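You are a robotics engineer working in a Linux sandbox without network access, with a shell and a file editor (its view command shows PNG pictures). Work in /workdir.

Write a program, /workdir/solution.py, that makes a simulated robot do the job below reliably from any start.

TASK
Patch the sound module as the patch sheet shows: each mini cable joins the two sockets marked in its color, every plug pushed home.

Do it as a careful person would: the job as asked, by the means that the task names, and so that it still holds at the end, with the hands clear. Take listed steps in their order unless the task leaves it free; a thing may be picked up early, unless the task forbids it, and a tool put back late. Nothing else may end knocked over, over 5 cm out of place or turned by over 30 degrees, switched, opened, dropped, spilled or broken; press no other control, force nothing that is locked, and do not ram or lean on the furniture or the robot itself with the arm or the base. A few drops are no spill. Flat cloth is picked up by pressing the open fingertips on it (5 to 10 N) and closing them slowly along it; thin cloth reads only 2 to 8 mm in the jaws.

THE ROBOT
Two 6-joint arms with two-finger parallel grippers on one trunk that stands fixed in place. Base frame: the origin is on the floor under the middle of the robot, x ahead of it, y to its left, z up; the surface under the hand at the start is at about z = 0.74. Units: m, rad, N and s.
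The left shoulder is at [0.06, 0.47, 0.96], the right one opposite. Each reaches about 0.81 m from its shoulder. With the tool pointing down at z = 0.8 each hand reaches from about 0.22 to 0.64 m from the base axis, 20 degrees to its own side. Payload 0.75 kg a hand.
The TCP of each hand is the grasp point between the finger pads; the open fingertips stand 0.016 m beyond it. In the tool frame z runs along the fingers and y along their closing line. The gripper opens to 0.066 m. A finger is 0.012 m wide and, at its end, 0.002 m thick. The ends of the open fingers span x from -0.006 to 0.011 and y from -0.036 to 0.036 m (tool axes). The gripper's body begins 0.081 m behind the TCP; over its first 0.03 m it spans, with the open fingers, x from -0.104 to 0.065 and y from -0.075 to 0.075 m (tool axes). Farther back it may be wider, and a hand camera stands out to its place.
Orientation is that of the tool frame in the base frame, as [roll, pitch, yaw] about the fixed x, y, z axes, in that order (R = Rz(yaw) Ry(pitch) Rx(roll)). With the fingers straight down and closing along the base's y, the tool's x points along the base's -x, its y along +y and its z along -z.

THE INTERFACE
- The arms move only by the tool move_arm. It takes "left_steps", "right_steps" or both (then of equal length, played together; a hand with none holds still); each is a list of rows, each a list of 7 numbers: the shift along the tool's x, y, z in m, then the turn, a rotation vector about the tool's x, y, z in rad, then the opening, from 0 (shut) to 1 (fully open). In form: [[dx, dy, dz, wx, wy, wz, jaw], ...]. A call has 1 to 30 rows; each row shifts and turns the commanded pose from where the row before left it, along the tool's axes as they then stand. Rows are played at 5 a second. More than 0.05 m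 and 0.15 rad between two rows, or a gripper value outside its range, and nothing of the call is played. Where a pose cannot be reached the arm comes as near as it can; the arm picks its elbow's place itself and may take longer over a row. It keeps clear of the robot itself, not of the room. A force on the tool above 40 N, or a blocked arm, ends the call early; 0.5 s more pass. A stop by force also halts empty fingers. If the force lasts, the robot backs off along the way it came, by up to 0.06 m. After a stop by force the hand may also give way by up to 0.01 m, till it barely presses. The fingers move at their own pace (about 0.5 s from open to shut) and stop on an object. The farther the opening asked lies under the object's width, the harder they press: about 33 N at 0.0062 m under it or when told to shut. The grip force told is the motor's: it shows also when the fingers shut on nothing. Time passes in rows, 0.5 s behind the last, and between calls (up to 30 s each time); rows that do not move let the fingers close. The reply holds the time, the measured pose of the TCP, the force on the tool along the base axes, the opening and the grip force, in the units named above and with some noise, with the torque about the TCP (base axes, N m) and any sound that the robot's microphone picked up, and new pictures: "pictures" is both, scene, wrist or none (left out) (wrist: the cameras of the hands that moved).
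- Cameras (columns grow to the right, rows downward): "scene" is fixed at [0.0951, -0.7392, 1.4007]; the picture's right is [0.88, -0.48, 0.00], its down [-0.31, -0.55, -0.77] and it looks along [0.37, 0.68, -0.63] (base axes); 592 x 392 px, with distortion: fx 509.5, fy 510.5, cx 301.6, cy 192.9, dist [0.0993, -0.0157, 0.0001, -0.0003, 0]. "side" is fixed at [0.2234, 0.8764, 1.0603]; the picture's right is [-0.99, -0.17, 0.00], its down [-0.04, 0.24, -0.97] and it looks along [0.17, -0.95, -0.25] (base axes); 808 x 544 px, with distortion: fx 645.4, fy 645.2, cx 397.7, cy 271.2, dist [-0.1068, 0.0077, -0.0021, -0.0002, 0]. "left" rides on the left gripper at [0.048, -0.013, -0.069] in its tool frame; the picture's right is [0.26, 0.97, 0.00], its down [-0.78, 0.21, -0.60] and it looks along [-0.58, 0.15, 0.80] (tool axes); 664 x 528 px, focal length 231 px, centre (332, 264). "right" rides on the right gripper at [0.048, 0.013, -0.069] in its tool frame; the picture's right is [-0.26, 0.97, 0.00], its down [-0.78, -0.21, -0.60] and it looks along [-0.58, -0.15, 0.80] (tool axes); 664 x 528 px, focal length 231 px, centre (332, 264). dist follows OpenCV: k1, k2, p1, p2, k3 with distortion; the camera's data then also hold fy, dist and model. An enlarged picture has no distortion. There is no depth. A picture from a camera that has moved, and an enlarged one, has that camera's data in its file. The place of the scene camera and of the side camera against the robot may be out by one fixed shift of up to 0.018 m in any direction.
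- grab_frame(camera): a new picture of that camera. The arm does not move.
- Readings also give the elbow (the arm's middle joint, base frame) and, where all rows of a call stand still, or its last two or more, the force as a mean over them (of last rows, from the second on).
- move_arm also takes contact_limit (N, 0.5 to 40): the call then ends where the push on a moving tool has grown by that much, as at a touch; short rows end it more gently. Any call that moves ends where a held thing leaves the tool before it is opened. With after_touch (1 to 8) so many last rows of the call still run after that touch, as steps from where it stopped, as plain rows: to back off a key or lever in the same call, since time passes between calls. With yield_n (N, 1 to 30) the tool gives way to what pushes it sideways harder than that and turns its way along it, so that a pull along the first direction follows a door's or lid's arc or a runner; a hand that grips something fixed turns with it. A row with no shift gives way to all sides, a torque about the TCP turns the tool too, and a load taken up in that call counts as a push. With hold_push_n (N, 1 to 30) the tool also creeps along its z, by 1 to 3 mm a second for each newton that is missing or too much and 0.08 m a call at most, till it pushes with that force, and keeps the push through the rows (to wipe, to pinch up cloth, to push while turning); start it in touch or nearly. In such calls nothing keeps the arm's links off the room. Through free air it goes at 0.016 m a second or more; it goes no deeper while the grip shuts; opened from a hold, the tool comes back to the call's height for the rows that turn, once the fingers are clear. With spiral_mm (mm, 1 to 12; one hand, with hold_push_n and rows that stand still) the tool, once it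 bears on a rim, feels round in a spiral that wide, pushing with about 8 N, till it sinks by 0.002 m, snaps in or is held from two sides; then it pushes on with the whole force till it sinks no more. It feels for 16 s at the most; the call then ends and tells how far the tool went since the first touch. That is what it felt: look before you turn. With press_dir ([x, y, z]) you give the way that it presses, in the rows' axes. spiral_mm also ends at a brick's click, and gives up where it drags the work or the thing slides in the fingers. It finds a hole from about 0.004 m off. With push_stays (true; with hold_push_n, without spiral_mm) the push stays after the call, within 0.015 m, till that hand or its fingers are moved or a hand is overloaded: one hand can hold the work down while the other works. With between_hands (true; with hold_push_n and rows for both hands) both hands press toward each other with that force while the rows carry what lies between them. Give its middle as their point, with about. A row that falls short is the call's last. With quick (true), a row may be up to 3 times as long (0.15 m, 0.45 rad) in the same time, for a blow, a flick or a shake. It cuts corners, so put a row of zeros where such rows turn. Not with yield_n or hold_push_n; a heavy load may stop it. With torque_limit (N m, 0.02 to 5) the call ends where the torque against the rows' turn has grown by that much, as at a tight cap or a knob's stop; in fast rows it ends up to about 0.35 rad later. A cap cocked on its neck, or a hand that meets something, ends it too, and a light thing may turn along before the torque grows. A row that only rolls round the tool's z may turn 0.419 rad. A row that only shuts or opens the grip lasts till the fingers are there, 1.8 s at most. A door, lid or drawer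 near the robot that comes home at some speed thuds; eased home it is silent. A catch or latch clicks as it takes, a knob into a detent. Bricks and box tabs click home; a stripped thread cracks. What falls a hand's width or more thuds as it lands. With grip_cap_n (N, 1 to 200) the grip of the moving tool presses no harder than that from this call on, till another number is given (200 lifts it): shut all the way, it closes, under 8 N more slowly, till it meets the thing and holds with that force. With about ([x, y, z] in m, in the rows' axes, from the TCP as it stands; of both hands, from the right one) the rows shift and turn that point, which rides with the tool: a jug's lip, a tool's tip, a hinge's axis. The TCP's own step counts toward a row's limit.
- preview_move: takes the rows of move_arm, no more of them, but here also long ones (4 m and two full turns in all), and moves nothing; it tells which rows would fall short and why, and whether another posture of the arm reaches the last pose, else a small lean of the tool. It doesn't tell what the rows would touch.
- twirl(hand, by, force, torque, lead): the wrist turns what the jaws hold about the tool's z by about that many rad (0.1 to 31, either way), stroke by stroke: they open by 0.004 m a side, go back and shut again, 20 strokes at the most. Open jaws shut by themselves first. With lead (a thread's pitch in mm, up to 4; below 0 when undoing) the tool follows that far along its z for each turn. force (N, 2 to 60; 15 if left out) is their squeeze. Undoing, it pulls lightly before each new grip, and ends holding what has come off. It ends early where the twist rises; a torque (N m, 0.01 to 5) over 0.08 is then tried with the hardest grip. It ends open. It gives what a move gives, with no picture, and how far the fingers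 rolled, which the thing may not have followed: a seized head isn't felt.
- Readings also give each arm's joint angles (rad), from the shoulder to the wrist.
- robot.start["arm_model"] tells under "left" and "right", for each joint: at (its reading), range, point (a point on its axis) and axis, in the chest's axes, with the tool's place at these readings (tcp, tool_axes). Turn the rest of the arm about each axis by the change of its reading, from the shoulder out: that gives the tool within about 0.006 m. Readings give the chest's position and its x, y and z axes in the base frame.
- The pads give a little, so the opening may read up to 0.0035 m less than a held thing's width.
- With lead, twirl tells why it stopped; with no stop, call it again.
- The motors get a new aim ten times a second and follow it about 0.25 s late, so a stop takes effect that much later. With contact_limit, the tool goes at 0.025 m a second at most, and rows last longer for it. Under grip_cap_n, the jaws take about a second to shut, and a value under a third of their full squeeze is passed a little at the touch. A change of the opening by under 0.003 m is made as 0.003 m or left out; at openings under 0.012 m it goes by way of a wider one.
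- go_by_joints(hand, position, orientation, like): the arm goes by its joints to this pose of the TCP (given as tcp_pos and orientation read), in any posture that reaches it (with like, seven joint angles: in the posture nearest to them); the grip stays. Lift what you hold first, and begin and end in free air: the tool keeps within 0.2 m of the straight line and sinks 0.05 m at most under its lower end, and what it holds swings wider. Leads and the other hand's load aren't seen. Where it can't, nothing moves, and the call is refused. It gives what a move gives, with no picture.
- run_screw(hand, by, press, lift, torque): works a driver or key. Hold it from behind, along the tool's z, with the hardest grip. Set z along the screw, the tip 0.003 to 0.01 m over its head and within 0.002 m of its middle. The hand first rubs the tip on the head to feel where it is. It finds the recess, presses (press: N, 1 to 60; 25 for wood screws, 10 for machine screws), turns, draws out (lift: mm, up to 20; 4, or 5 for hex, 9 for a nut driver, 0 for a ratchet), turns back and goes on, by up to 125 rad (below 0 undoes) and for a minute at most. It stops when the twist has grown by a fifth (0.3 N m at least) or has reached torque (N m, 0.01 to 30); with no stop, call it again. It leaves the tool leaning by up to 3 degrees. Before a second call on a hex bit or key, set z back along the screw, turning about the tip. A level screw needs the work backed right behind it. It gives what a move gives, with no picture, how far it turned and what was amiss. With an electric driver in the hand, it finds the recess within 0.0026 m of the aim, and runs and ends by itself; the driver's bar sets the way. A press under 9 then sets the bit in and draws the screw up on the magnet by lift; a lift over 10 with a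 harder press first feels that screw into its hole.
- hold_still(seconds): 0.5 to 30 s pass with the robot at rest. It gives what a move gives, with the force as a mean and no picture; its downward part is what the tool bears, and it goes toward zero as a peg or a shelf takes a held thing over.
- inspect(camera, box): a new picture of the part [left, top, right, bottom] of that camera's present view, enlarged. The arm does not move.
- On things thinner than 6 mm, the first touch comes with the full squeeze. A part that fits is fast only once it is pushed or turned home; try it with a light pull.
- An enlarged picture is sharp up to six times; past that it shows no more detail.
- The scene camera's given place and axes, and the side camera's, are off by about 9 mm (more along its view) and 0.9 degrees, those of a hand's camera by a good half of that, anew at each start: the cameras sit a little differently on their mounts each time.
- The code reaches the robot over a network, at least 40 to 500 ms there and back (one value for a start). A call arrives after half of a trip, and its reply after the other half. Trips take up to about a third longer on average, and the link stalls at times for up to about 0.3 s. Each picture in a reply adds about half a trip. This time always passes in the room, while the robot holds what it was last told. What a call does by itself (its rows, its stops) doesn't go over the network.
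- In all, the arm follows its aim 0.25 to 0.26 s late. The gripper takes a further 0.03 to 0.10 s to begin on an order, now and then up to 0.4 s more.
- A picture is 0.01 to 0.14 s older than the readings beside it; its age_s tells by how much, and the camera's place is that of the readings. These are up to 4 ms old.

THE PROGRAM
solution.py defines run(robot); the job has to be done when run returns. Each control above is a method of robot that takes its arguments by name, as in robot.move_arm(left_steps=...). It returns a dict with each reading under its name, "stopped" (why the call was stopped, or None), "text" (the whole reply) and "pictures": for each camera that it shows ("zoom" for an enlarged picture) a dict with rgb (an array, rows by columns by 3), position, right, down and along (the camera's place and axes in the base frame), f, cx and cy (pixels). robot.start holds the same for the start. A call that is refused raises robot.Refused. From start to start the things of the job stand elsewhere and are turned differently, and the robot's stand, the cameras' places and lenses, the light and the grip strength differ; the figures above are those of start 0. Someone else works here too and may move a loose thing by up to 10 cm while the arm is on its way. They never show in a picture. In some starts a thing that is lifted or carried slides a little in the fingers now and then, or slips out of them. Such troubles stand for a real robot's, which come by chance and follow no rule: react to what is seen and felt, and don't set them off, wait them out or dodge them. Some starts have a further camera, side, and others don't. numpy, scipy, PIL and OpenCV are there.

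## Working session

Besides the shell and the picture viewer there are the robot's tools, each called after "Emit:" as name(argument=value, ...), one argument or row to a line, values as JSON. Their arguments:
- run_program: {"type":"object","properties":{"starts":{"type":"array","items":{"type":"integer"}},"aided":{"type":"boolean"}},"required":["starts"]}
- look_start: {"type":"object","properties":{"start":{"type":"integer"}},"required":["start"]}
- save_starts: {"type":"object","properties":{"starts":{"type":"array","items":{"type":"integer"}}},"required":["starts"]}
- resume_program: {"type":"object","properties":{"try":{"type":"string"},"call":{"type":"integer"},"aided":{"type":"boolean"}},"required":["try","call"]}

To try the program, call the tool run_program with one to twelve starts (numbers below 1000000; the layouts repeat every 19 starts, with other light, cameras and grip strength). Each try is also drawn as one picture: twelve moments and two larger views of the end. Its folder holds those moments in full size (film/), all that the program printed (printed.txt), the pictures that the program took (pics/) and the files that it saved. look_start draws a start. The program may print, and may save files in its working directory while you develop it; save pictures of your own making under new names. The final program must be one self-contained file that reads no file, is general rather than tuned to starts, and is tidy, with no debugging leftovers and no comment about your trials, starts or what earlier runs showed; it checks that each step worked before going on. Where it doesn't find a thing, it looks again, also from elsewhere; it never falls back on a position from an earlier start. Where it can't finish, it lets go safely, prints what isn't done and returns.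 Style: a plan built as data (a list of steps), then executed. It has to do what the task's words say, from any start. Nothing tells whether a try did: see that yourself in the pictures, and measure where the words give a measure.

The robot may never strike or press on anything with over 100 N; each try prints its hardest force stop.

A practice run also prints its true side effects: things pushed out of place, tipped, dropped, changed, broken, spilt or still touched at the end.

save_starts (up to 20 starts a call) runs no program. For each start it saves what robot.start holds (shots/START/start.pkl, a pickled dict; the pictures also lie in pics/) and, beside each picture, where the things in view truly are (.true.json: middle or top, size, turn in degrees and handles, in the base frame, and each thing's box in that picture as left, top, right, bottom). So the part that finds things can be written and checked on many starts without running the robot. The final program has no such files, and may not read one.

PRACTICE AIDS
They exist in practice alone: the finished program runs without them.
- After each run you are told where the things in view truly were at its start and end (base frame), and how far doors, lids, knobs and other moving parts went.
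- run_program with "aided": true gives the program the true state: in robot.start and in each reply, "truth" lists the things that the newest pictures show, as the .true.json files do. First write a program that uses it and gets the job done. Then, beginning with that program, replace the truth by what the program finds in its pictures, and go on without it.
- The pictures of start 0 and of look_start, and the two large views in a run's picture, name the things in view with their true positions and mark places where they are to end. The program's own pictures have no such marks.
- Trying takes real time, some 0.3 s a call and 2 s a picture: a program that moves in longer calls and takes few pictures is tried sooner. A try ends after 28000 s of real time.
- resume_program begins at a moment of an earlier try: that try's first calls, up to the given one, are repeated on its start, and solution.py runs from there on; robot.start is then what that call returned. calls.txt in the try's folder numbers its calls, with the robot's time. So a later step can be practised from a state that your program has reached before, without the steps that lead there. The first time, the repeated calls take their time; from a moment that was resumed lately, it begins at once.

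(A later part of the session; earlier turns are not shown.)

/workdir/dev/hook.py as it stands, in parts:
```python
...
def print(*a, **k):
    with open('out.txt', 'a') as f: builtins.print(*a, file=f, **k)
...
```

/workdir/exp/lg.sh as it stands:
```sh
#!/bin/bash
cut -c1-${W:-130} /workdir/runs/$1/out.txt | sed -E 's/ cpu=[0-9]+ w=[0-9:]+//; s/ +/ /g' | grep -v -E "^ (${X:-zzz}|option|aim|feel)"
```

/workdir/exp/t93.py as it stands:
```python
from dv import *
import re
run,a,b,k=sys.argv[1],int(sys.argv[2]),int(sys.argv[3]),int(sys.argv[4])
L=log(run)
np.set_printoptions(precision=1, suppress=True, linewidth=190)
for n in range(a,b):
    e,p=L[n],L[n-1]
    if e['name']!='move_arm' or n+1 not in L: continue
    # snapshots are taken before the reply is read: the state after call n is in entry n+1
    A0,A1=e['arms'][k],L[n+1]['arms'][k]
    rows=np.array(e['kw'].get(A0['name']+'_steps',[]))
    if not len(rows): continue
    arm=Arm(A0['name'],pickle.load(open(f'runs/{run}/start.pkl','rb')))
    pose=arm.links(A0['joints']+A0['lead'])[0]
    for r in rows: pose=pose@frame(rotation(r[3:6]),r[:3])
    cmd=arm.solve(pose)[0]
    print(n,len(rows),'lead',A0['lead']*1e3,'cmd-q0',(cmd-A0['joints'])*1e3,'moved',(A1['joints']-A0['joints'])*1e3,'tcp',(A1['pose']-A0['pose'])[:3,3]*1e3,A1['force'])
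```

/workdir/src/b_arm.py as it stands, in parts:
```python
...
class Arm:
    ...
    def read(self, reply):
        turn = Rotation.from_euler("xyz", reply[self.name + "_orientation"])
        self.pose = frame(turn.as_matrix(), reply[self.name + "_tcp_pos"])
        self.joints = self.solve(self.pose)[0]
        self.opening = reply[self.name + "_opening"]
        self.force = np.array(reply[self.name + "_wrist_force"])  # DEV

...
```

```bash
cd /workdir; for r in 033_start60 031_start45 031_start43 031_start41; do echo == $r; awk '/enter \(.left., \(0, 4\)/{p=1} /push_home|recover/{if(p)exit} p' runs/$r/out.txt | cut -c1-150 | sed -E 's/ +/ /g; s/ cpu.*\] / /; s/gain [-0-9.]+ //' | grep -v aim | head -44; done
```

```text
== 033_start60
[414 t=544 enter ('left', (0, 4), 48)
 grip 1.06 back 33.9 depth 7.2 [50.5 -0.4]
 pin [ 1.8 -3.8 30.3] [ 0.1 -0.6] 194 0.68 [-2.8 5.9 2.1] 2
 grip 0.91 back 34.1 depth 7.7 [49.3 -0. ]
 pin [-0.3 -0.3 8. ] [0.3 0. ] 189 0.67 [ 0.4 -1.1 1.4] 2
 crossing 0
 try -0.3 [0. 0. 0.] 1.5
 grip 0.89 back 33.9 depth 8.1 [50.3 -0.4]
 pin [ 1.2 -3. 8.6] [0.8 0. ] 183 0.68 [0.2 0.7 0.6] 2
 grip 0.92 back 32.8 depth 6.1 [52.3 -1. ]
 pin [-0.6 -1.1 6.3] [0.2 0.1] 180 0.65 [0.9 0.7 1.7] 2
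 grip 0.93 back 33.3 depth 6.8 [51.2 -0.8]
 pin [ 0.4 -0.3 5.6] [0.6 0.2] 182 0.66 [-0.5 0. 2. ] 2
 grip 0.91 back 30.5 depth 3.4 [61.1 -4.9]
 pin [ 0.5 -2.3 6.3] [0.6 0.3] 184 0.66 [-0.6 1.6 1.5] 2
 standing 1.06 [ 1.2 -0.2 -1.2] [-1.3 0.5] rim 0.5 held [ 1.7 -0.2 -1. ] [-3.4 5.3 5.5]
 drive 5 False [-0.9 0.5 -7. ] [-2.7 4.5 7.3]
 standing 1.05 [ 1. -0.3 -1. ] [-2.6 0.9] rim 0.1 held [ 3. -0.5 -1.1] [-2.7 4.5 7.3]
 try -0.3 [0. 0. 0.] 1.5
 grip 0.96 back 28.8 depth 2.9 [66.3 -4.2]
 pin [ 4.8 -4.6 13.3] [ 2.5 -0.7] 170 0.66 [-1.6 2.4 0.6] 2
 grip 0.9 back 30.6 depth 5.4 [ 75.4 -13.6]
 pin [ 0. -2.6 9.4] [ 0.7 -0.4] 189 0.7 [-1.9 2.3 0.6] 2
 grip 0.89 back 30.8 depth 6.4 [72.2 -9.5]
 pin [ 2. -2.7 10.8] [ 1.4 -0.5] 180 0.68 [ 2.1 -2.8 0.3] 2
 grip 0.92 back 31.0 depth 5.0 [50.8 1.9]
 pin [ 0.2 -1.1 9.3] [ 0.7 -0.4] 181 0.65 [-1.8 4.7 0.8] 2
 grip 0.94 back 30.7 depth 4.7 [69.4 -7. ]
 pin [ 0.5 -1.5 9.5] [ 0.8 -0.4] 189 0.68 [-0.9 2.3 0.2] 2
 grip 0.87 back 27.9 depth 5.5 [61.1 3.7]
 pin [ 1.7 -3.6 11.3] [ 1.3 -0.6] 182 0.69 [-0.6 1.1 0.8] 2
 standing 0.85 [-0.5 -4.7 -0.2] [-4.4 -1.7] rim -0.2 held [ 1.7 -3.8 -0.2] [-0.4 0.3 4.4]
 try -1.5 [ 0.2 0. -0.1] 1.5
 grip 1.09 back 32.4 depth 5.1 [59.4 -4.6]
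 pin [ 4.1 -7.3 15.9] [ 2.2 -1. ] 173 0.66 [-0.5 0.1 -0.2] 2
 grip 0.9 back 25.5 depth -1.2 [ 76.1 -16.9]
 pin [-0.6 -3. 10.8] [ 0.6 -0.6] 182 0.69 [0.4 0.7 0.2] 2
 grip 0.9 back 27.3 depth 1.3 [ 76.1 -19.4]
 pin [-0. -3. 11.5] [ 0.7 -0.7] 192 0.71 [ 1.5 -2. -0.4] 2
 standing 1.05 [-3.4 -3. 0. ] [-7.3 -2.4] rim 0.2 held [-0.4 -2. -0.2] [-1.2 2.7 5.1]
 try 0.9 [ 0.3 0. -0.1] 1.5
 grip 0.92 back 29.8 depth 6.1 [ 69.9 -12.8]
 pin [ 1.6 -5.8 12.6] [ 1.3 -1.5] 175 0.67 [ 1. -1.7 0. ] 2
 grip 0.87 back 29.6 depth 5.0 [ 69.7 -11.5]
== 031_start45
[688 t=892 enter ('left', (0, 4), 48)
 grip 1.06 back 28.1 depth 0.9 [60.3 -2. ]
 pin [-3.2 -3.1 28.3] [-0.5 0.1] 226 0.73 [-2.7 6.3 1.9] 3
 grip 1.09 back 28.2 depth 1.2 [59.9 -1.9]
 pin [2.5 0.1 9.4] [-0.3 -0.4] 206 0.67 [ 0.3 -1.4 1. ] 4
 try -0.3 [0. 0. 0.]
 grip 1.08 back 28.2 depth 0.9 [61. -1.8]
 pin [ 0.6 -0.7 3.8] [-1.4 -0.7] 230 0.72 [-2.8 3.4 1.5] 5
 grip 1.03 back 28.2 depth 1.0 [60.6 -1.6]
 pin [ 1.8 -1.9 5.3] [-2. -0.9] 214 0.68 [-2.3 4.4 1.4] 6
 grip 1.1 back 28.2 depth 1.2 [60.8 -1.9]
 pin [ 1.3 -0.2 4.4] [-2.3 -0.8] 214 0.7 [-0.5 1.4 0.7] 7
 grip 1.07 back 28.6 depth 1.4 [67.2 -4.1]
 pin [ 1.8 -2.1 13.6] [-2.1 -1.9] 211 0.67 [-0.9 1.3 1.8] 8
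 grip 1.04 back 28.2 depth 0.8 [61.7 2.3]
 pin [ 0.8 -1.5 12.4] [-3.7 -0.3] 215 0.68 [-2.1 3.3 1.4] 1
 grip 1.0 back 28.2 depth 0.9 [61. -2.1]
 pin [ 2.1 -3.9 12.5] [-2.8 -1.7] 209 0.66 [-2.9 4.4 0.9] 1
 standing 0.84 [ 3.6 -2.4 0.5] [2. 0.5] rim -0.9 held [ 3. -2.5 0. ] [-1.5 2.6 2.7]
 try -0.3 [-0.1 -0. 0. ]
 grip 1.03 back 28.6 depth 2.0 [60. -2.]
 pin [ 6.7 -6.3 17.4] [-1.5 -2.5] 212 0.65 [-0.9 1.5 1.2] 2
 grip 1.03 back 28.4 depth 1.6 [60.3 -1.3]
 pin [ 0.9 -3.4 10.8] [-3.4 -2.7] 225 0.7 [-0.9 2.4 0.9] 3
 standing 1.04 [ 1.4 -0. -1.1] [-1.2 -0.2] rim 0.5 held [ 0.4 -0.6 -1.1] [-4.1 3.1 5.1]
 drive 5 False [-1.7 -0.1 -6.9] [-6.8 8. 10.3]
 standing 1.04 [ 1.2 0.1 -1.1] [-1. 0.3] rim 0.6 held [ 0.3 -0.6 -1.1] [-6.8 8. 10.3]
 try -1.5 [-0.1 -0. 0. ]
 grip 1.02 back 28.4 depth 1.8 [60.6 -0.8]
 pin [ 3.2 -2.6 7.2] [-3.2 -2.1] 223 0.7 [-2.3 5.9 0.7] 4
 grip 1.01 back 28.4 depth 1.4 [60.6 -1.8]
 pin [ 4.9 -5.5 16.9] [-2.7 -3.1] 211 0.66 [-1.3 3. 0.6] 5
 grip 1.07 back 28.0 depth 0.5 [61.4 -0.8]
 pin [ 1. -2.9 12.9] [-3.9 -3.3] 225 0.7 [-2.3 4.8 1.2] 6
 grip 1.05 back 27.6 depth -0.5 [58.8 3.1]
 pin [ 3. -1.9 12.5] [-2.9 -1.1] 224 0.68 [-1. 1.3 0.5] 1
 grip 1.05 back 28.0 depth 0.4 [62. -1.5]
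 pin [-2.8 -4.4 8.4] [-6.8 -4.4] 230 0.7 [-1.2 3.2 1.3] 1
 grip 1.05 back 28.3 depth 1.3 [61. -1.1]
 pin [-0.3 -4. 11.7] [-5.5 -3.8] 225 0.68 [-1. 5.3 0.8] 2
 standing 0.88 [ 0.2 -4.2 1.2] [-3.3 -2.9] rim -1.4 held [ 0.1 -3.7 1. ] [-0.2 1.3 2.3]
 grip 1.08 back 28.1 depth 1.0 [61. -1.3]
 pin [ 0.1 -1. 31.6] [ 0.5 -0.4] 211 0.68 [ 3. -6.1 -3.1] 3
 grip 1.06 back 28.5 depth 1.4 [62.2 -1.9]
== 031_start43
[460 t=646 enter ('left', (0, 4), 48)
 grip 0.99 back 32.8 depth 11.6 [49.4 2.4]
 pin [ 0.1 -2.3 28.5] [ 1. -1.] 190 0.64 [-3.7 4.8 0.8] 1
 grip 1.06 back 31.4 depth 9.5 [60.8 -1.2]
 pin [-4. -1.6 8.7] [-11.5 -2. ] 193 0.67 [-3.5 5.6 1.7] 1
 grip 1.08 back 31.5 depth 9.5 [56. 1.3]
 pin [ 0.9 -1.5 8. ] [4.3 1.2] 202 0.75 [ 1.4 -0.6 2.3] 1
 grip 1.03 back 30.5 depth 7.9 [54.4 1. ]
 pin [1.8 2.6 3. ] [1.7 0.5] 193 0.7 [ 0.8 -4.2 -2.8] 1
 try -0.3 [0. 0. 0.]
 grip 1.08 back 31.0 depth 8.6 [57.6 3.8]
 pin [-0.1 1.7 10.4] [-1.4 1.3] 192 0.7 [-2. 1.6 1.4] 1
 grip 1.04 back 31.4 depth 9.5 [53.6 2.1]
 pin [ 3. -3.8 12.9] [3.2 0.4] 188 0.68 [-2.1 4.2 0.5] 1
 grip 1.07 back 31.9 depth 10.4 [56.3 -0.3]
 pin [-0.5 -3.8 11.3] [-0.1 -0.9] 184 0.67 [-2.3 3.7 1. ] 1
 grip 1.06 back 31.7 depth 10.1 [52.6 2.2]
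 pin [ 4.4 -4.4 14.8] [4.6 0.1] 196 0.71 [-1.3 2.6 0.1] 1
 grip 1.09 back 31.3 depth 9.0 [54.1 0.3]
 pin [ 2.5 -3.4 12.3] [ 3. -0.4] 194 0.69 [-1.9 2.8 0.7] 2
 grip 1.1 back 31.1 depth 8.9 [55.7 3.3]
 pin [ 1.2 -2. 11.1] [0.4 0.7] 192 0.71 [-1.7 3.9 1. ] 1
 standing 1.03 [ 2.7 -0.9 -0.1] [3.2 1.2] rim 0.1 held [ 1. -0.3 -0.1] [-3.2 4.7 3.5]
 try -0.3 [ 0.3 0. -0.1]
 grip 1.09 back 31.7 depth 10.1 [51.7 1.7]
 pin [ 4.6 -7. 8.7] [ 4.6 -0. ] 187 0.71 [-1.3 1.6 -0.3] 1
 grip 1.07 back 30.8 depth 8.0 [57.1 2.4]
 pin [0.1 1.4 3.7] [-2. 0.9] 194 0.69 [ 1.9 -2.2 -0.2] 1
 grip 1.05 back 31.7 depth 9.5 [60.5 1.8]
 pin [-1.8 0.4 3.7] [-3.8 0.8] 193 0.68 [ 2. -2.7 0.4] 2
 grip 1.02 back 30.8 depth 8.3 [51.9 1.5]
 pin [ 3.4 -0.5 2.9] [4. 0.6] 194 0.71 [ 1.9 -3.7 -0.7] 1
 grip 1.09 back 31.9 depth 10.6 [51.9 2.4]
 pin [ 5.3 -5.7 19. ] [ 4.9 -0.8] 199 0.71 [ 1.2 -2. -0.2] 2
 grip 1.12 back 31.3 depth 9.3 [54.8 0.9]
 pin [ 0.7 -3.1 14.4] [ 1.3 -0.2] 188 0.66 [-0.2 1.2 0.4] 3
 standing 1.01 [-0.5 -1.3 0.9] [0.5 0.1] rim -0.7 held [-0.8 -1. 1.3] [-1. 1.4 1.2]
 try -1.5 [-1.5 -0.2 0.6]
 grip 1.14 back 31.2 depth 8.9 [53. 2.2]
 pin [ 2.5 -5.5 20. ] [ 2.2 -1.1] 198 0.7 [-1.3 1.7 1. ] 4
 grip 1.09 back 31.2 depth 9.0 [54.4 0.4]
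 pin [-1. -3.2 16. ] [ 0.3 -0.9] 196 0.68 [-1.2 0.4 1. ] 5
 grip 1.11 back 31.4 depth 9.7 [53.1 0.7]
 pin [-0.3 -4. 16.2] [ 1.5 -1.5] 190 0.68 [-1.3 1.4 0.8] 1
== 031_start41
[545 t=730 enter ('left', (0, 4), 48)
 grip 0.92 back 28.4 depth 10.6 [49.6 5.1]
 pin [ 2.6 -1.2 27.5] [-0.4 -0.5] 199 0.68 [-2.8 5.2 1.9] 3
 grip 0.94 back 28.3 depth 10.4 [49.4 5.9]
 pin [ 1.6 -0.6 9.6] [-0.3 -0.2] 194 0.69 [-0.9 0. 3.8] 4
 try -0.3 [0. 0. 0.]
 grip 0.94 back 28.2 depth 10.2 [49.6 5.7]
 pin [ 1.6 -0.7 9.5] [-0.7 0.3] 194 0.7 [-3.7 7.1 6.4] 5
 grip 0.94 back 28.3 depth 10.5 [49.3 5.7]
 pin [ 1.9 -1.1 9.4] [-0.6 0.3] 186 0.66 [-3.7 7. 6.3] 6
 grip 0.94 back 27.9 depth 9.5 [49.9 5.5]
 pin [ 2.3 -1.4 9.2] [-0.8 0.6] 189 0.7 [-3.5 6.1 6.6] 7
 grip 0.93 back 28.3 depth 10.7 [49.2 5.7]
 pin [ 2.4 -1.6 9.1] [-0.8 0.9] 191 0.71 [-5.6 6.2 10.7] 8
 grip 0.91 back 28.3 depth 10.3 [49. 5.8]
 pin [ 2.7 -1.6 9. ] [-1.2 0.8] 191 0.69 [-2.6 7.4 7.6] 9
 grip 0.94 back 28.4 depth 10.9 [49. 6.3]
 pin [ 2.6 -1.7 9. ] [-1.2 1.2] 180 0.67 [ 0.1 5. 10.9] 10
 standing 0.37 [ -4. 2.1 -10.4] [-6.4 8.2] rim 11.5 held [ 4.7 -4.5 6.9] [-0.1 1.3 11.6]
 try -0.3 [-1.2 -0.2 0.6]
 grip 0.98 back 28.0 depth 10.0 [50.3 5.5]
 pin [ 2.1 -5.8 6.7] [-1.7 0.1] 188 0.7 [ 2.8 -4.2 0.8] 11
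 grip 0.96 back 27.7 depth 8.7 [56.1 2.9]
 pin [ 1.5 -7.8 15.8] [-1.6 -0.7] 188 0.69 [ 0.1 -0.3 0.8] 12
 grip 0.95 back 28.6 depth 10.8 [49.2 5.1]
 pin [ 0.6 -6.3 16.7] [-2.3 -1. ] 188 0.67 [-3.1 4.9 0.6] 13
 grip 0.95 back 27.8 depth 9.0 [51.2 5.3]
 pin [-0.4 -3.9 16. ] [-3.4 -1.1] 192 0.69 [-2.1 2.4 -0.2] 14
 grip 0.93 back 28.0 depth 9.3 [57.5 4.3]
 pin [ 0.4 -4.3 16.7] [-4.6 -1.8] 190 0.67 [-0.9 1.7 0.1] 15
 standing 0.79 [-0.5 -1.2 6.5] [-1.6 1.4] rim -6.5 held [ 0.1 -1.8 6.3] [-2.4 4.2 5.8]
 try -1.5 [-1.1 -0.1 0.6]
 grip 0.95 back 28.5 depth 10.6 [49.8 5.5]
 pin [-0.1 -1.8 6.2] [-2.2 0.5] 187 0.69 [ 2.9 -2.6 3.5] 1
 grip 0.93 back 28.5 depth 10.3 [49.4 5.5]
 pin [-0.4 -1.4 6.1] [-2.6 0.6] 192 0.71 [ 2.5 -1.1 2.7] 2
 grip 0.92 back 28.1 depth 9.8 [50.2 5.1]
 pin [-0.2 -1.4 6. ] [-2.5 0.4] 193 0.71 [ 6.5 -9.2 7.5] 3
 grip 0.9 back 28.4 depth 10.2 [49.2 5.4]
 pin [-0.2 -1.3 6. ] [-2.6 0.5] 193 0.71 [ 7.6 -7.1 6.4] 4
 grip 0.93 back 28.7 depth 10.9 [55.9 6. ]
 pin [-4.8 -0.5 6.4] [-9.6 0.6] 190 0.71 [ 8.2 -7.4 7.7] 1
 grip 0.92 back 27.4 depth 8.4 [52.3 5.1]
 pin [-3.2 -0.5 6.1] [-7.5 0.4] 195 0.7 [ 2. -3. 6.9] 2
```

```bash
cd /workdir; cat > exp/t94.py <<'E'
import re,glob,collections,numpy as np
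S=collections.defaultdict(list)
for d in sorted(glob.glob('runs/03[13]_start*')):
    T=open(d+'/out.txt').read().split('\n')
    cur=None; hov=None; nth=0; prev=[]
    for l in T:
        m=re.match(r'\[(\d+) t=(\d+).*?\] (\w+) ?(.*)',l)
        if m:
            if cur: cur['dt']=int(m[2])-cur['t']; cur['next']=m[3]; S[cur['key']].append(cur); cur=None
            if m[3]=='pick': nth=0; picker=None
            if m[3]=='push_home': nth+=1
            if m[3]=='enter': cur=dict(t=int(m[2]),key=m[4][:m[4].rindex(',')],tries=0,run=d[5:],q=hov,nth=nth,aims=0,held=None,merits=[])
        elif l.strip().startswith('hover'): hov=re.sub(' +',' ',l.strip()[6:])
        elif cur and l.strip().startswith('try'): cur['tries']+=1
        elif cur and l.strip().startswith('aim') and cur['tries']==1: cur['aims']+=1
        elif cur and l.strip().startswith('grip'): cur['merits'].append(float(l.split()[1]))
        elif cur and l.strip().startswith('standing') and cur['held'] is None: cur['held']=re.sub(' +',' ',l[l.index('held'):].split(']')[0][5:]+']')
for k in ("('left', (0, 3)","('left', (0, 4)"):
  print(k)
  for c in S[k]: print(c['run'],'nth',c['nth'],'tries',c['tries'],'aims',c['aims'],c['q'],c['held'],np.round(np.mean(c['merits']),2))
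E
python3 exp/t94.py; python3 exp/t93.py 033_start50 339 345 0
```

```text
('left', (0, 3)
031_start36 nth 1 tries 1 aims 3 1.39 [-1.1 0.53 2.04 1.82 0.58 -2.36] [ 0.3 -0.5 -4.4] 1.08
031_start37 nth 1 tries 1 aims 4 1.14 [-1.14 0.89 1.3 1.35 0.57 -1.91] [ 0.3 0.4 -4.2] 1.12
031_start38 nth 1 tries 1 aims 4 0.92 [-1.12 0.81 1.45 1.4 0.6 -1.91] [ 1.4 -0.8 -4. ] 1.2
031_start39 nth 1 tries 1 aims 4 2.01 [-1.25 0.92 1.26 1.33 0.45 -1.65] [-0.3 -0. -2.9] 1.02
031_start40 nth 1 tries 1 aims 2 1.32 [-1.18 0.66 1.79 1.7 0.57 -2.33] [ 1. -0.4 -3.5] 1.05
031_start41 nth 1 tries 1 aims 4 0.95 [-1.04 0.75 1.56 1.45 0.59 -1.97] [ 0.7 -0. -3.7] 1.19
031_start42 nth 0 tries 1 aims 2 0.93 [-1.18 0.67 1.71 1.45 0.61 -2.13] [ 0.3 0.9 -4. ] 1.08
031_start43 nth 1 tries 1 aims 3 1.27 [-0.96 0.68 1.69 1.44 0.57 -2. ] [ 0.8 -0.2 -3. ] 1.08
031_start44 nth 1 tries 1 aims 2 1.16 [-1.13 0.81 1.45 1.36 0.6 -1.91] [ 1.1 -0.7 -3.2] 1.17
031_start45 nth 1 tries 1 aims 2 1.16 [-0.97 0.64 1.78 1.51 0.57 -2.09] [ 1.3 -0.3 -4.9] 1.17
031_start46 nth 1 tries 1 aims 2 1.32 [-1.26 0.94 1.2 1.28 0.54 -1.75] [ 0.5 -1.2 -2.6] 1.08
031_start47 nth 1 tries 1 aims 5 4.83 [-0.86 0.43 2.23 -2.06 0.52 2.55] [ 0.2 -1.4 -3.5] 1.22
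033_start48 nth 1 tries 1 aims 7 1.16 [-1.12 0.55 1.97 1.63 0.62 -2.4 ] [ 1. -0.3 -3.8] 1.1
033_start49 nth 1 tries 1 aims 2 2.36 [-1.25 0.67 1.73 1.72 0.43 -2.14] [-0. 0.3 -3.5] 1.07
033_start50 nth 1 tries 1 aims 4 2.35 [-1.04 1.03 0.96 0.71 0.49 -0.89] [ 0. -0.5 -3.2] 1.08
033_start51 nth 1 tries 1 aims 3 0.98 [-1.06 0.7 1.62 1.32 0.58 -1.84] [ 1. -1. -4.2] 1.18
033_start52 nth 1 tries 1 aims 4 1.48 [-1.13 0.92 1.21 1.13 0.57 -1.64] [ 0.3 -0.1 -3. ] 1.08
033_start53 nth 1 tries 1 aims 7 1.62 [-1.2 0.58 1.93 1.81 0.52 -2.28] [-0.3 0. -2.8] 1.06
033_start53 nth 3 tries 1 aims 5 1.82 [-1.22 0.6 1.91 1.74 0.61 -2.31] [ 0.5 -0.8 -3. ] 0.96
033_start54 nth 1 tries 1 aims 4 1.02 [-1.1 0.8 1.42 1.21 0.58 -1.65] [ 0.2 -0.3 -2.5] 1.18
033_start55 nth 1 tries 1 aims 5 1.07 [-1.11 0.55 1.97 1.62 0.61 -2.36] [-0.3 0.3 -2.3] 1.06
033_start56 nth 1 tries 1 aims 1 1.04 [-1.14 0.88 1.29 1.29 0.57 -1.8 ] [ 1.2 -0.6 -3.5] 1.2
033_start57 nth 1 tries 1 aims 3 0.96 [-1.09 0.81 1.39 1.11 0.58 -1.69] [ 0.8 -0.7 -3.2] 1.14
033_start58 nth 1 tries 1 aims 7 1.28 [-1.27 0.93 1.18 1.19 0.55 -1.64] [ 1. -1.8 -2.4] 1.08
033_start60 nth 1 tries 1 aims 6 0.97 [-1.03 0.74 1.54 1.3 0.57 -1.88] [ 1.1 -0. -3.2] 1.21
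('left', (0, 4)
031_start36 nth 1 tries 1 aims 4 1.68 [-1.23 0.73 1.58 1.15 0.96 -2.22] [ 1.3 -0. -3.8] 1.0
031_start37 nth 0 tries 6 aims 2 3.9 [-1.15 1.04 0.89 0.74 0.66 -1.1 ] [ 0.6 -2.9 0. ] 1.15
031_start38 nth 1 tries 7 aims 3 2.79 [-1.16 1. 1.01 0.95 0.86 -1.66] [ 1.4 0.5 -0.9] 0.92
031_start38 nth 1 tries 1 aims 4 3.85 [-1.17 0.93 1.28 1.5 0.69 -2.02] [ 1.6 -0.7 -3.1] 1.01
031_start39 nth 1 tries 1 aims 2 2.24 [-1.22 1.06 0.92 0.79 0.39 -1. ] [-0. -0.6 -2.5] 1.12
031_start40 nth 1 tries 2 aims 4 1.64 [-1.27 0.86 1.32 1.13 0.93 -2.04] [ 2.4 0.1 -2.5] 0.92
031_start41 nth 0 tries 7 aims 7 2.51 [-1.09 0.92 1.19 1.06 0.75 -1.73] [ 4.7 -4.5 6.9] 0.94
031_start41 nth 0 tries 7 aims 5 2.32 [-1.11 0.96 1.12 1.04 0.85 -1.73] [ 0.4 -1.5 5.8] 0.93
031_start42 nth 1 tries 1 aims 7 1.67 [-1.25 0.87 1.28 1.08 0.92 -1.97] [ 1.6 -0. -3.8] 0.94
031_start43 nth 1 tries 3 aims 7 1.56 [-1.06 0.83 1.39 1.18 0.82 -1.94] [ 1. -0.3 -0.1] 1.07
031_start44 nth 1 tries 1 aims 2 2.72 [-1.18 0.97 1.09 1.01 0.78 -1.61] [ 0.7 -0.3 -2.7] 1.01
031_start45 nth 1 tries 4 aims 7 1.94 [-1.13 0.9 1.35 1.27 1.05 -2.09] [ 3. -2.5 0. ] 1.05
031_start46 nth 1 tries 1 aims 2 1.88 [-1.22 1.05 0.89 0.6 0.46 -0.79] [ 0.6 -1. -3.3] 1.01
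031_start47 nth 1 tries 1 aims 1 2.35 [-0.84 0.56 1.99 -1.7 0.68 2.38] [-0.3 -1. -4. ] 1.23
033_start49 nth 0 tries 1 aims 2 4.47 [-1.32 0.83 1.38 1.22 0.62 -1.82] [ 0.9 -0.1 -3.4] 1.0
033_start50 nth 1 tries 3 aims 3 2.72 [-1.07 1.11 0.85 0.71 0.35 -0.96] [ 2.8 -1.9 -0.5] 1.08
033_start51 nth 1 tries 1 aims 3 1.61 [-1.16 0.86 1.35 1.2 0.84 -1.91] [ 0.7 -0. -3.1] 1.1
033_start52 nth 0 tries 1 aims 1 4.21 [-1.14 1.07 0.88 0.89 0.61 -1.31] [ 0.4 0.1 -3.6] 1.12
033_start53 nth 1 tries 1 aims 2 2.28 [-1.31 0.88 1.27 1.03 1.09 -2.05] [ 1.9 0.1 -3.7] 1.0
033_start54 nth 1 tries 1 aims 2 2.67 [-1.12 0.9 1.23 1.11 0.56 -1.46] [-0.1 -0.3 -3.2] 1.08
033_start56 nth 1 tries 7 aims 7 3.87 [-1.18 1.05 0.95 0.97 0.68 -1.31] [-1.1 -2.3 -1.1] 0.88
033_start56 nth 1 tries 2 aims 7 4.87 [-1.09 1.03 0.86 0.38 0.67 -0.61] [ 0.1 -1.3 -0.3] 0.82
033_start57 nth 1 tries 1 aims 4 2.99 [-1.17 1. 1.04 1.04 0.85 -1.67] [ 1.5 -1. -1.9] 0.95
033_start58 nth 1 tries 6 aims 7 2.7 [-1.23 1.07 0.93 0.84 0.38 -1.07] [-6. -3.3 -0. ] 0.89
033_start60 nth 1 tries 4 aims 5 1.52 [-1.09 0.88 1.23 1.04 0.75 -1.66] [ 1.7 -0.2 -1. ] 0.93
339 10 lead [ -0.5 -11.   -4.   -4.8  -1.9   4.6] cmd-q0 [  0.   53.9   0.   31.5  -7.5 -23. ] moved [  1.1  23.2   3.4  30.7  -8.5 -23. ] tcp [ -1.4   2.1 -16.8] [-1.6  0.7  1.6]
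341 7 lead [-1.1 30.8 -3.4  0.8  1.   0. ] cmd-q0 [ -0.2  36.5 -17.2   6.1  -2.8  -6.2] moved [  0.6  12.9 -13.7 -10.6  -1.2  13.8] tcp [ 0.5 -0.8 -4. ] [-2.5  6.5  5.2]
342 1 lead [ -0.8  23.6  -3.5  16.6  -1.6 -19.9] cmd-q0 [ 0. -0.  0.  0.  0. -0.] moved [  1.4  -0.3   1.8 -21.9  -3.4  26. ] tcp [-0.3  0.6 -1.6] [ 0.   0.6 -0.8]
343 6 lead [ -1.4   0.3  -1.8  21.9   3.4 -26. ] cmd-q0 [  17.3  -50.3 -127.7 -836.8  262.8  830.8] moved [   8.5  -39.7 -110.8 -834.1  260.   829.6] tcp [-13.3  12.3  11. ] [-2.1  1.7 -2.2]
```

```bash
cd /workdir; W=175 X="flanks|pin|try|crossing" exp/lg.sh 033_start48 | head -150
```

```text
 order ('green', 'yellow', 'red', 'purple', 'blue', 'orange')
[8 t=9] pick green
 pick [0.37, inf, 0.7, 4.64] left [0.233 0.23 0.744] 85.0 0.024499999999999997
 over [ 5.6 4.7 -39. ] [0.2308 0.2358 0.7474] [-1. 0.04 0.02] [-2.2 2.3 0.3]
 over [-5. 0.7 -6.2] [0.2347 0.2355 0.7418] [-1. 0.04 0.03] [ 0.4 -0.4 2. ]
 over [0. 0.4 1.3] [0.2344 0.2352 0.7417] [-1. 0.04 0.02] [-3.6 1.9 2.7]
 touch 9.7 short 5.5 0.7566 [-10. 9.3 22.9]
 shut 0.01 [ 1.8 0.3 -2.9]
 resting [0. 0. 0.] 255 1.6 [ 0.6 0.3 0.1 -1.4 0.1 0.6] 0.017
[24 t=39] swivel left
 STOPPED 26 stopped in row 6 (left hand): the force on the tool passed its limit at 46 N (the readings are from after the stop); the commanded pose is now the measured one
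 swivel 0.0128 [-1.2 -1.3 3.7]
 grip 0.99 gain 0.43 back 26.5 depth 3.2 [64.5 -1.6]
 STOPPED 28 stopped in row 6 (left hand): the force on the tool passed its limit at 42 N (the readings are from after the stop); the commanded pose is now the measured one
 swivel 0.013 [-0.8 1.6 3.8]
 grip 0.98 gain 0.01 back 26.4 depth 3.1 [64.1 -0.5]
 STOPPED 30 stopped in row 6 (left hand): the force on the tool passed its limit at 42 N (the readings are from after the stop); the commanded pose is now the measured one
 swivel 0.013 [-0.8 1. 5.1]
 grip 0.99 gain 0.01 back 26.5 depth 3.2 [63.8 -0.5]
[33 t=54] lift left
[36 t=69] take_hanging right
 approach 0 -28 0.051 [ 0.61 -0.15 1.91 0.87 0.82 -0.57] [ 0.364 -0.02 0.973] [ 0. -0. -1.]
 approach 20 -21 0.03 [ 0.66 0.24 1.22 0.53 1.44 -0.41] [ 0.354 -0.067 0.999] [-0.13 -0.33 -0.93]
 home [-59. 1.5 53.7] 0.2 [-0.13 -0.33 -0.93] [-4.3 -3.5 -2.7]
 home [-14. -0.4 13.1] 0.2 [-0.13 -0.34 -0.93] [0.9 0. 2.5]
 home [ 1.3 0.8 -1.9] 1.1 [-0.13 -0.35 -0.93] [0.8 0.6 2.5]
 shut 0.0094 [1.4 1.2 0.7]
 grip 1.19 gain 0.52 back 29.7 depth 9.5 [50.2 -3.2]
[49 t=85] take_hanging left
[49 t=85] spread
 approach 20 35 0.042 [-0.94 -0.08 1.72 -0.03 0.74 -0.57] [0.368 0.045 1.006] [-0.03 0.25 -0.97]
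 home [-54.8 -6.6 62. ] 25.6 [-0.36 0.41 -0.84] [-3.3 2.7 -1.4]
 home [-43. -3.6 5.1] 5.4 [-0.46 0.42 -0.79] [-4.6 4.3 -2.3]
green: the left hand pushes the green plug away
[61 t=108] recover green
 grip 1.04 gain 0.04 back 30.7 depth 11.9 [49.2 -3.7]
[65 t=112] take_hanging left
 approach -30 28 0.051 [-0.44 0.27 1.37 -0.94 1.44 0.94] [0.364 0.02 0.973] [ 0. -0. -1.]
 approach 0 21 0.008 [-0.85 0.48 0.78 -0.24 1.63 -0.16] [0.361 0.033 0.995] [-0.29 0.48 -0.83]
 home [-69.9 -4.6 46.5] 3.2 [-0.55 0.19 -0.81] [-6. 6. -5.]
 home [-35.9 -3.4 7.2] 3.5 [-0.49 0.33 -0.81] [ 1. -1. 1.5]
 home [-16. -0. -23.9] 0.3 [-0.56 0.26 -0.79] [-6.1 7.8 -3. ]
green: the left hand cannot go straight there
[75 t=126] recover green
 grip 1.06 gain 0.08 back 29.7 depth 9.2 [50. -3.3]
[79 t=130] take_hanging left
 approach -60 7 0.071 [-0.32 0.53 1.39 -1.27 1.63 1.82] [0.364 0.02 0.973] [ 0. -0. -1.]
 approach -50 0 0.07 [-0.43 0.47 1.43 -1.32 1.53 1.27] [0.35 0.029 1.01 ] [-0.53 0.21 -0.82]
 home [-80.7 -2.2 22.7] 7.5 [-0.47 0.33 -0.82] [ 6.1 -2.1 -0.2]
 home [-17.4 0.8 5.7] 0.9 [-0.47 0.34 -0.81] [-5. 3.9 -0.6]
 home [-1.4 1.7 -1.3] 0.1 [-0.47 0.33 -0.82] [ 1.1 -0.6 1. ]
 shut 0.0097 [-0.3 0.8 0.9]
 grip 0.99 gain 0.2 back 16.9 depth 3.7 [74.5 1. ]
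[92 t=149] take_hanging left
[92 t=149] spread
 approach -10 35 0.013 [-0.62 0.58 0.76 -0.77 1.7 -0.04] [0.351 0.022 1.014] [-0.38 0.36 -0.85]
 home [-55.5 11.4 57.5] 0.9 [-0.32 0.38 -0.87] [-7.2 4.5 -3.1]
 home [-10.4 -10.1 20.3] 1.4 [-0.36 0.4 -0.84] [ 6.9 -6.1 0.8]
 home [ -6.1 -12.9 13.3] 5.7 [-0.31 0.47 -0.83] [ 5.9 -5.3 1.4]
green: the left hand pushes the green plug away
[106 t=173] recover green
 grip 0.96 gain 0.15 back 29.7 depth 9.4 [51.3 -0.8]
[110 t=177] take_hanging left
 approach -20 21 0.036 [-0.51 0.04 1.64 -0.88 1.15 0.9 ] [0.364 0.02 0.973] [ 0. -0. -1.]
 approach -30 7 0.026 [-0.67 0.64 0.62 -0.64 1.83 0.5 ] [0.347 0.038 0.995] [-0.34 0.37 -0.86]
 home [-53.5 1.4 55.6] 3.8 [-0.33 0.43 -0.84] [-6.2 5.5 -4.7]
 home [-22.1 -0.1 7.8] 0.7 [-0.37 0.43 -0.83] [ 1.8 -1. 2.1]
 home [-2.3 -0.2 -5.9] 3.9 [-0.41 0.38 -0.83] [-3.3 3.9 -1.3]
 home [ 0.2 0. -5.5] 1.3 [-0.4 0.37 -0.84] [ 6.7 -5.5 2.2]
 home [ 0.2 2.5 -6.6] 0.0 [-0.41 0.33 -0.85] [-6.8 5.9 -2.9]
 home [-0.1 3.8 -7.7] 0.0 [-0.42 0.32 -0.85] [-7.2 5.6 -4. ]
 home [-0.4 5.4 -9.7] 0.0 [-0.42 0.28 -0.86] [-7. 6.8 -2.1]
green: the left hand cannot go straight there
[128 t=196] recover green
 grip 1.01 gain 0.2 back 30.7 depth 11.4 [51.7 -0.7]
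[132 t=200] put_down
[132 t=200] lift right
 resting [0. 0.01 0.005] 150 1.2 [-0.2 0.7 0.5 0.7 -0.4 -0.2] 0.09
[138 t=217] pick green
 pick [inf, 5.42, inf, 0.91] right [ 0.355 -0.175 0.743] 85.0 0.024499999999999997
 over [ -0.2 -2.8 -43.6] [ 0.3549 -0.1749 0.7437] [-0.96 0.28 -0. ] [-0.1 0.9 1.6]
 over [2.1 1. 2.5] [ 0.3533 -0.1742 0.7462] [-0.96 0.28 -0.03] [1.3 1.6 2.1]
 touch 8.5 short -1.3 0.7555 [-2.6 -3.4 3.2]
 neighbour 0.0119
 touch 7.0 short 2.2 0.7558 [-3.8 -2.9 0.1]
 shut 0.0096 [ 0.7 0. -3.6]
 resting [0.005 0.015 0. ] 90 1.7 [-0.3 0.1 0.2 1.4 -0.2 -0.2] 0.111
[154 t=241] swivel right
 swivel 0.0086 [-7.2 -3.5 7.3]
 grip 1.06 gain 0.51 back 27.1 depth 5.1 [65.5 2.6]
 swivel 0.0071 [-9.6 -5. 10.2]
 grip 1.05 gain 0.02 back 27.2 depth 5.3 [65. 2.4]
 swivel 0.007 [-10.8 -5.4 11.6]
 grip 1.04 gain 0.01 back 27.2 depth 5.3 [64.9 2.4]
[163 t=256] lift right
[168 t=282] take_hanging left
 approach 50 35 0.052 [-1.35 -0.18 1.99 0.98 0.78 -2.06] [0.364 0.02 0.973] [ 0. -0. -1.]
 approach -10 35 0.022 [-0.57 0.44 1.03 -0.7 1.51 0.09] [0.384 0.045 0.995] [-0.3 0.32 -0.9 ]
 home [-54.2 -20.3 67.1] 6.4 [-0.35 0.4 -0.85] [-5.7 2.2 -3. ]
 home [-20.9 -6.9 20.7] 3.9 [-0.3 0.46 -0.84] [-6. 4.3 -2.4]
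 home [ -9.5 -15.9 6.1] 0.4 [-0.27 0.48 -0.84] [-7.6 4.8 -2.4]
green: the left hand pushes the green plug away
[180 t=298] recover green
 grip 1.02 gain 0.04 back 27.0 depth 5.2 [66. 2.7]
[184 t=302] take_hanging left
 approach -20 35 0.052 [-0.43 0.18 1.55 -1.01 1.32 0.85] [0.364 0.02 0.973] [ 0. -0. -1.]
 approach 30 35 0.022 [-1.06 0.18 1.26 0.18 1.23 -0.92] [0.354 0.036 1.004] [-0.23 0.43 -0.87]
 home [-71.4 12.7 61.1] 1.1 [-0.2 0.45 -0.87] [-2.6 4.7 -3.3]
 home [-16. -1. 8.5] 0.5 [-0.22 0.46 -0.86] [ 0.4 -0.5 2.3]
 home [-6.2 -0.8 -1.7] 1.6 [-0.22 0.49 -0.84] [-4.1 4.3 -1.4]
 home [-5.6 -1.4 -3.7] 0.1 [-0.19 0.5 -0.85] [-3.2 4.6 -2.2]
 home [-6.8 -2.9 -3.5] 0.0 [-0.14 0.5 -0.86] [-4. 4.2 -2.7]
 home [-7.6 -3.9 -3.7] 0.0 [-0.1 0.51 -0.86] [-2.7 4.7 -1.1]
 home [-6. -4.2 -2.8] 0.0 [-0.14 0.54 -0.83] [-4.2 4.9 -2.7]
 home [-7.1 -4.2 -2.8] 0.0 [-0.01 0.52 -0.85] [-2.8 5.5 -3.2]
green: the left hand does not get round the green plug
[205 t=325] recover green
 grip 1.01 gain 0.06 back 26.7 depth 4.3 [66.3 2.3]
[209 t=329] take_hanging left
 approach 40 14 0.074 [-1.61 0.09 2.07 1.52 1.18 -2.37] [0.364 0.02 0.973] [ 0. -0. -1.]
 approach 40 35 0.068 [-1.39 0.16 1.9 1.51 1.08 -2.16] [0.398 0.047 1.004] [ 0.07 0.43 -0.9 ]
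 home [-71.8 -0.9 22.6] 6.1 [-0.01 0.44 -0.9 ] [-1.2 5.4 -0.9]
 home [-16.2 0.5 7.4] 0.0 [-0.02 0.45 -0.89] [-1. 4.1 0.7]
 home [-0.4 -0.7 0.9] 2.7 [ 0.02 0.45 -0.89] [-1.9 4.3 0.5]
 shut 0.0065 [ 0.1 -1.3 -0.6]
 grip 0.77 gain 0.25 back 18.6 depth 4.5 [63.7 12. ]
[222 t=345] take_hanging left
[222 t=345] spread
 approach 0 28 0.026 [-0.78 0.15 1.35 -0.26 1.16 -0.08] [0.389 0.058 0.996] [-0.1 0.37 -0.93]
 home [-57.6 -13.5 63.4] 3.3 [-0.11 0.43 -0.9 ] [-3.2 3.1 -2.1]
 home [-19.4 1.2 13.2] 5.1 [-0.14 0.49 -0.86] [-3.3 4.1 -1.2]
 home [-17.4 -2.9 -8.6] 3.8 [-0.07 0.48 -0.87] [-4.9 3.9 -2.5]
green: the left hand pushes the green plug away
[236 t=368] recover green
 grip 1.06 gain 0.06 back 26.7 depth 4.7 [64.6 1.4]
[240 t=372] take_hanging left
 approach -30 35 0.052 [-0.42 0.36 1.3 -0.99 1.52 0.88] [0.364 0.02 0.973] [ 0. -0. -1.]
 approach -20 21 0.015 [-0.74 0.51 0.72 -0.41 1.72 0.21] [0.371 0.048 1.005] [-0.14 0.46 -0.87]
 home [-64.4 0.3 51.1] 0.8 [-0.34 0.4 -0.85] [-6. 6.1 -4.5]
 home [-35.9 -1.3 12.2] 1.3 [-0.26 0.41 -0.88] [ 1.1 -0.5 2.1]
 home [ -9.8 -1.9 -11.2] 3.1 [-0.38 0.33 -0.86] [-4.4 6. -3. ]
green: the left hand pushes the green plug away
[252 t=387] recover green
 grip 1.08 gain 0.06 back 26.8 depth 5.0 [64.9 0.5]
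[256 t=392] put_down
[256 t=392] lift right
 resting [0.08 0.05 0.005] 120 2.8 [-0.3 0.7 0.2 1. -0.4 -0.2] 0.045
[262 t=408] pick green
 pick [inf, 2.33, inf, 0.57] right [ 0.53 -0.168 0.731] 85.0 0.0275
 over [-20.2 -0.4 -28.9] [ 0.5109 -0.1646 0.7456] [ 0.98 -0.2 -0. ] [-5.4 -4.2 0.6]
```

```bash
cd /workdir; cat > exp/t95.py <<'E'
from dv import *
import re
rows=[]
for d in sorted(glob.glob('runs/033_start*')):
    T=open(d+'/out.txt').read().split('\n'); cur=None
    for l in T:
        l=re.sub(' +',' ',l).strip()
        m=re.match(r'\[(\d+) t=(\d+).*?\] (\w+) ?(.*)',l)
        if m:
            step=m[3]
            if step=='pick' :
                cur=dict(run=d[14:],col=m[4],sw=[],takes=0,stop=0,ev=[],t=int(m[2]),nb=0); rows.append(cur)
            if cur and step=='swivel': cur['arm']=m[4][0]
            if cur and step=='take_hanging': cur['takes']+=1
            if cur and step=='hover' and 'dt' not in cur: cur['dt']=int(m[2])-cur['t']
        elif cur:
            if step=='swivel' and l.startswith('grip'): x=re.findall(r'-?[\d.]+',l); cur['sw'].append(f"{x[2]}/{x[3]}/{x[4]}")
            if step=='swivel' and l.startswith('STOPPED'): cur['stop']+=1
            if step=='pick' and l.startswith('over'): cur['over']=l[5:l.index(']')+1]
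            if step=='pick' and l.startswith('pick'): cur['aim']=' '.join(x[:6] for x in l.split()[-2:])
            if step=='pick' and l.startswith('touch'): cur['touch']=l.split()[3]
            if l.startswith('neighbour'): cur['nb']=1
for c in rows:
    if 'arm' in c and c['run']!='55': print(c['run'],c['col'][:3],c['arm'],c['aim'],c.get('over'),c.get('touch'),'nb'*c['nb'],c['sw'],'STOP'*c['stop'],'takes',c['takes'],c.get('dt'))
E
python3 exp/t95.py
```

```text
48 gre l 85.0 0.0244 [0. 0.4 1.3] 5.5  ['26.5/3.2/64.5', '26.4/3.1/64.1', '26.5/3.2/63.8'] STOPSTOPSTOP takes 6 None
48 gre r 85.0 0.0244 [2.1 1. 2.5] 2.2 nb ['27.1/5.1/65.5', '27.2/5.3/65.', '27.2/5.3/64.9']  takes 5 None
48 gre r 85.0 0.0275 [-2.3 -1.2 -3.1] 4.3 nb ['22.0/2.8/53.1']  takes 4 139
48 yel l 85.0 0.0244 [-1.8 0.4 0. ] 0.7  ['25.3/4.8/58.5']  takes 1 55
48 red r 85.0 0.0244 [-0.4 -1.1 0.4] 5.7  ['24.9/3.0/60.', '24.8/2.5/60.', '24.7/2.4/60.1']  takes 1 65
48 pur l 85.0 0.0244 [-1. -0.6 1.4] 5.0  ['26.3/3.3/59.9']  takes 1 63
48 blu r 85.0 0.0244 [0.9 0.5 2.9] 3.5  ['25.7/2.6/62.4', '25.7/2.4/58.7', '25.6/2.1/58.9']  takes 1 64
49 gre l 85.0 0.0244 [ 2. -1.2 -1. ] 2.2 nb ['29.8/-0.6/81.6', '30.0/0.0/78.8', '30.1/1.0/75.2']  takes 3 143
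49 yel l 75.0 0.0244 [ 1.3 -2.2 -1.1] 2.1 nb ['26.3/2.4/63.', '26.8/3.3/56.8']  takes 3 72
49 yel r 85.0 0.0244 [ 1.6 -1. 1.4] 1.9 nb ['26.8/4.4/60.8', '27.1/5.4/58.']  takes 1 70
49 red r 85.0 0.0244 [ 0.9 -0.2 1.7] 1.9 nb ['29.4/4.1/57.9']  takes 1 69
49 pur l 85.0 0.0244 [ 0.4 -0.9 -0.7] 5.8  ['26.5/2.4/68.5', '26.4/2.2/70.7', '26.4/2.2/69.2']  takes 5 189
49 blu r 75.0 0.0244 [ 0.4 -1.4 0.7] 6.1  ['23.0/-0.9/43.5']  takes 2 92
49 ora r 85.0 0.0244 [-0.9 -1.5 -0.8] 2.7  []  takes 0 None
50 gre l 85.0 0.0244 [-0.1 0.1 1.8] 4.7  ['27.8/4.3/61.7', '27.8/4.2/61.7', '28.1/5.0/61.']  takes 1 71
50 yel l 85.0 0.0215 [-1. -1.4 2.2] 1.3  ['21.1/5.2/59.2', '20.7/4.1/59.7', '21.0/4.9/59.2']  takes 1 68
50 blu r 85.0 0.0244 [-0.1 3.7 2.6] 5.6  ['27.1/2.6/59.6']  takes 1 53
50 red r 85.0 0.0244 [-0. -0.8 0.4] 5.6  ['27.1/3.8/59.7']  takes 1 59
50 pur l 85.0 0.0244 [-4. -0.2 -0.4] 5.5  ['23.7/5.0/60.1', '23.5/4.4/60.5', '23.5/4.4/60.5']  takes 1 None
51 gre l 85.0 0.0244 [-0.9 -0.8 0.8] 2.1 nb ['26.7/3.4/60.3']  takes 1 79
51 yel l 85.0 0.0244 [-1.8 -1. 2.2] 1.9 nb ['21.5/4.2/53.8']  takes 1 94
51 red r 85.0 0.0244 [-1. 2. 0.4] 5.9  ['25.8/3.0/58.6']  takes 1 67
51 pur l 85.0 0.0244 [0.4 0.3 0.3] 3.5  ['28.2/4.1/58.9']  takes 1 70
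51 blu r 85.0 0.0244 [-0.4 1.9 2.2] 5.4  ['26.5/3.1/58.8']  takes 1 69
51 ora r 85.0 0.0244 [ 0.9 0.8 -2. ] 5.7  ['27.8/2.8/58.9']  takes 1 69
52 gre l 85.0 0.0244 [-1.6 -0.3 -0.9] 8.5  ['23.8/-0.6/47.8']  takes 1 62
52 yel l 85.0 0.0244 [-0.7 -1.3 -1. ] 4.4  ['25.0/1.7/53.7']  takes 1 68
52 red r 85.0 0.0244 [ 0. -0.7 0.2] 5.4  ['26.2/3.5/66.1', '26.3/3.4/61.6', '26.3/3.3/58.9']  takes 1 58
52 pur l 85.0 0.0244 [ 0.2 -0.9 -1. ] 5.7  ['27.1/2.3/58.5']  takes 1 53
52 blu r 85.0 0.0244 [ 2.2 -0.3 -0.9] 3.4  ['26.4/3.7/68.3', '26.2/2.8/68.9', '26.2/2.7/68.3']  takes 2 87
52 ora r 85.0 0.0244 [ 2.6 1.2 -1.6] 3.3  ['26.7/3.7/66.9', '27.3/4.8/62.5', '27.3/4.8/61.5']  takes 1 61
53 gre l 95.0 0.0244 [-1.6 1.3 1.3] 6.4  ['23.2/2.5/53.3']  takes 1 63
53 yel l 85.0 0.0244 [0.3 1.2 1.1] 1.4  ['24.9/2.9/55.8']  takes 1 51
53 red r 85.0 0.0244 [-0.9 -4.5 1.1] 3.4  ['25.0/4.9/54.7']  takes 1 53
53 pur l 85.0 0.0244 [-2.9 1.9 0. ] 1.9 nb ['23.8/1.7/57.5']  takes 1 54
53 blu r 85.0 0.0244 [ 0.5 -0.6 -1.5] 5.9  ['26.1/3.7/55.7']  takes 1 54
53 ora r 85.0 0.0244 [-1.3 -1.5 0.8] 3.5  ['24.1/5.1/55.1']  takes 1 54
54 gre l 85.0 0.0244 [-1. -0.2 1.2] 7.9  ['28.0/3.2/67.3', '28.3/4.0/64.', '28.2/3.9/64.'] STOP takes 1 73
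54 yel l 85.0 0.0244 [ 0.5 1. -0.7] 3.7  ['26.5/4.5/69.', '26.3/3.9/69.6', '26.4/4.0/66.6']  takes 2 82
54 red r 85.0 0.0244 [ 0.5 -1.2 1. ] 4.3  ['29.0/4.8/42.2']  takes 1 57
54 pur l 85.0 0.0244 [0.4 0.6 2.5] 1.8 nb ['28.3/3.7/66.', '28.5/4.2/62.9', '28.5/4.2/63.3'] STOP takes 1 66
54 blu r 85.0 0.0244 [1.7 1.1 3.6] 2.7  ['25.6/3.3/57.4']  takes 1 54
54 ora r 85.0 0.0244 [-0.5 1.3 -0.5] 2.1 nb ['24.5/3.6/56.7']  takes 1 54
56 gre l 95.0 0.0244 [ 0.4 -0.5 1.4] 1.8 nb ['26.5/4.5/57.4']  takes 2 92
56 yel l 85.0 0.0244 [1. 0.7 0.2] 2.3  ['25.5/3.2/55.8']  takes 1 55
56 red r 85.0 0.0244 [-1.1 -0.7 2. ] 4.9  ['26.9/3.0/59.']  takes 1 57
56 pur l 85.0 0.0244 [-0.4 0.7 0.7] 3.3  ['24.4/3.0/58.']  takes 1 55
56 blu r 85.0 0.0244 [ 0.3 -0.9 1.8] 3.1  ['24.6/3.5/54.9']  takes 1 55
56 ora r 85.0 0.0244 [ 0.4 -0.8 0.3] 3.5  ['25.6/4.5/55.5']  takes 0 None
57 gre l 85.0 0.0244 [-3.3 2. 0. ] 5.6  ['24.1/4.4/55.6']  takes 1 70
57 yel l 85.0 0.0244 [-1.5 -0. 1.3] 1.2  ['23.5/4.4/55.2']  takes 1 60
57 red r 85.0 0.0244 [-1.9 1.4 1.4] 4.0  ['25.7/4.7/60.6', '25.6/4.3/60.8', '25.7/4.7/60.5']  takes 1 70
57 pur l 85.0 0.0244 [-0.6 0.4 1.8] 4.5  ['25.4/3.8/57.2']  takes 1 57
57 blu r 85.0 0.0244 [-0.7 0.7 -1.4] 4.6  ['26.5/3.4/60.4']  takes 1 58
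57 ora r 85.0 0.0244 [-2.9 0.8 0.5] 2.3 nb ['25.0/4.4/58.6']  takes 1 63
58 gre l 85.0 0.0244 [ 2.2 -0.3 -1.4] 6.8  ['29.6/0.2/66.6', '28.7/-1.6/61.6', '29.7/0.3/63.2']  takes 1 72
58 yel l 85.0 0.0244 [-0.7 -0.9 -1.2] 2.8  ['26.5/2.0/66.8', '27.0/3.3/60.3']  takes 1 65
58 pur l 85.0 0.0244 [-0.3 -0.2 1.1] 5.7  ['23.7/2.2/62.7', '24.1/2.7/54.8']  takes 1 60
58 blu r 85.0 0.0244 [-1.1 -1.6 0.9] 7.3  ['21.8/1.6/48.9']  takes 1 58
58 red r 85.0 0.0244 [-0.2 -1.8 3.4] 3.2  ['26.4/2.7/58.3']  takes 1 59
58 ora r 85.0 0.0244 [-2.5 -1.2 0.5] 2.7  ['23.1/2.2/56.8']  takes 1 56
60 gre l 95.0 0.0244 [-0.5 -0.4 -2.6] 9.1  ['27.3/0.5/61.2']  takes 1 66
60 yel l 85.0 0.0244 [ 0.1 -1.9 1.7] 2.6  ['25.4/2.8/59.1']  takes 1 48
60 red r 85.0 0.0244 [0.5 0.1 1.7] 1.8 nb ['28.8/3.8/55.1']  takes 1 60
60 pur l 85.0 0.0244 [ 1.3 -1.5 0.2] 2.0 nb ['29.4/5.2/59.6']  takes 1 59
60 blu r 85.0 0.0244 [-1.5 -0.5 1.1] 4.2  ['24.9/4.7/56.7']  takes 1 54
60 ora r 85.0 0.0244 [-0.6 0.5 0.8] 2.0  ['23.8/4.3/56.3']  takes 1 51
```

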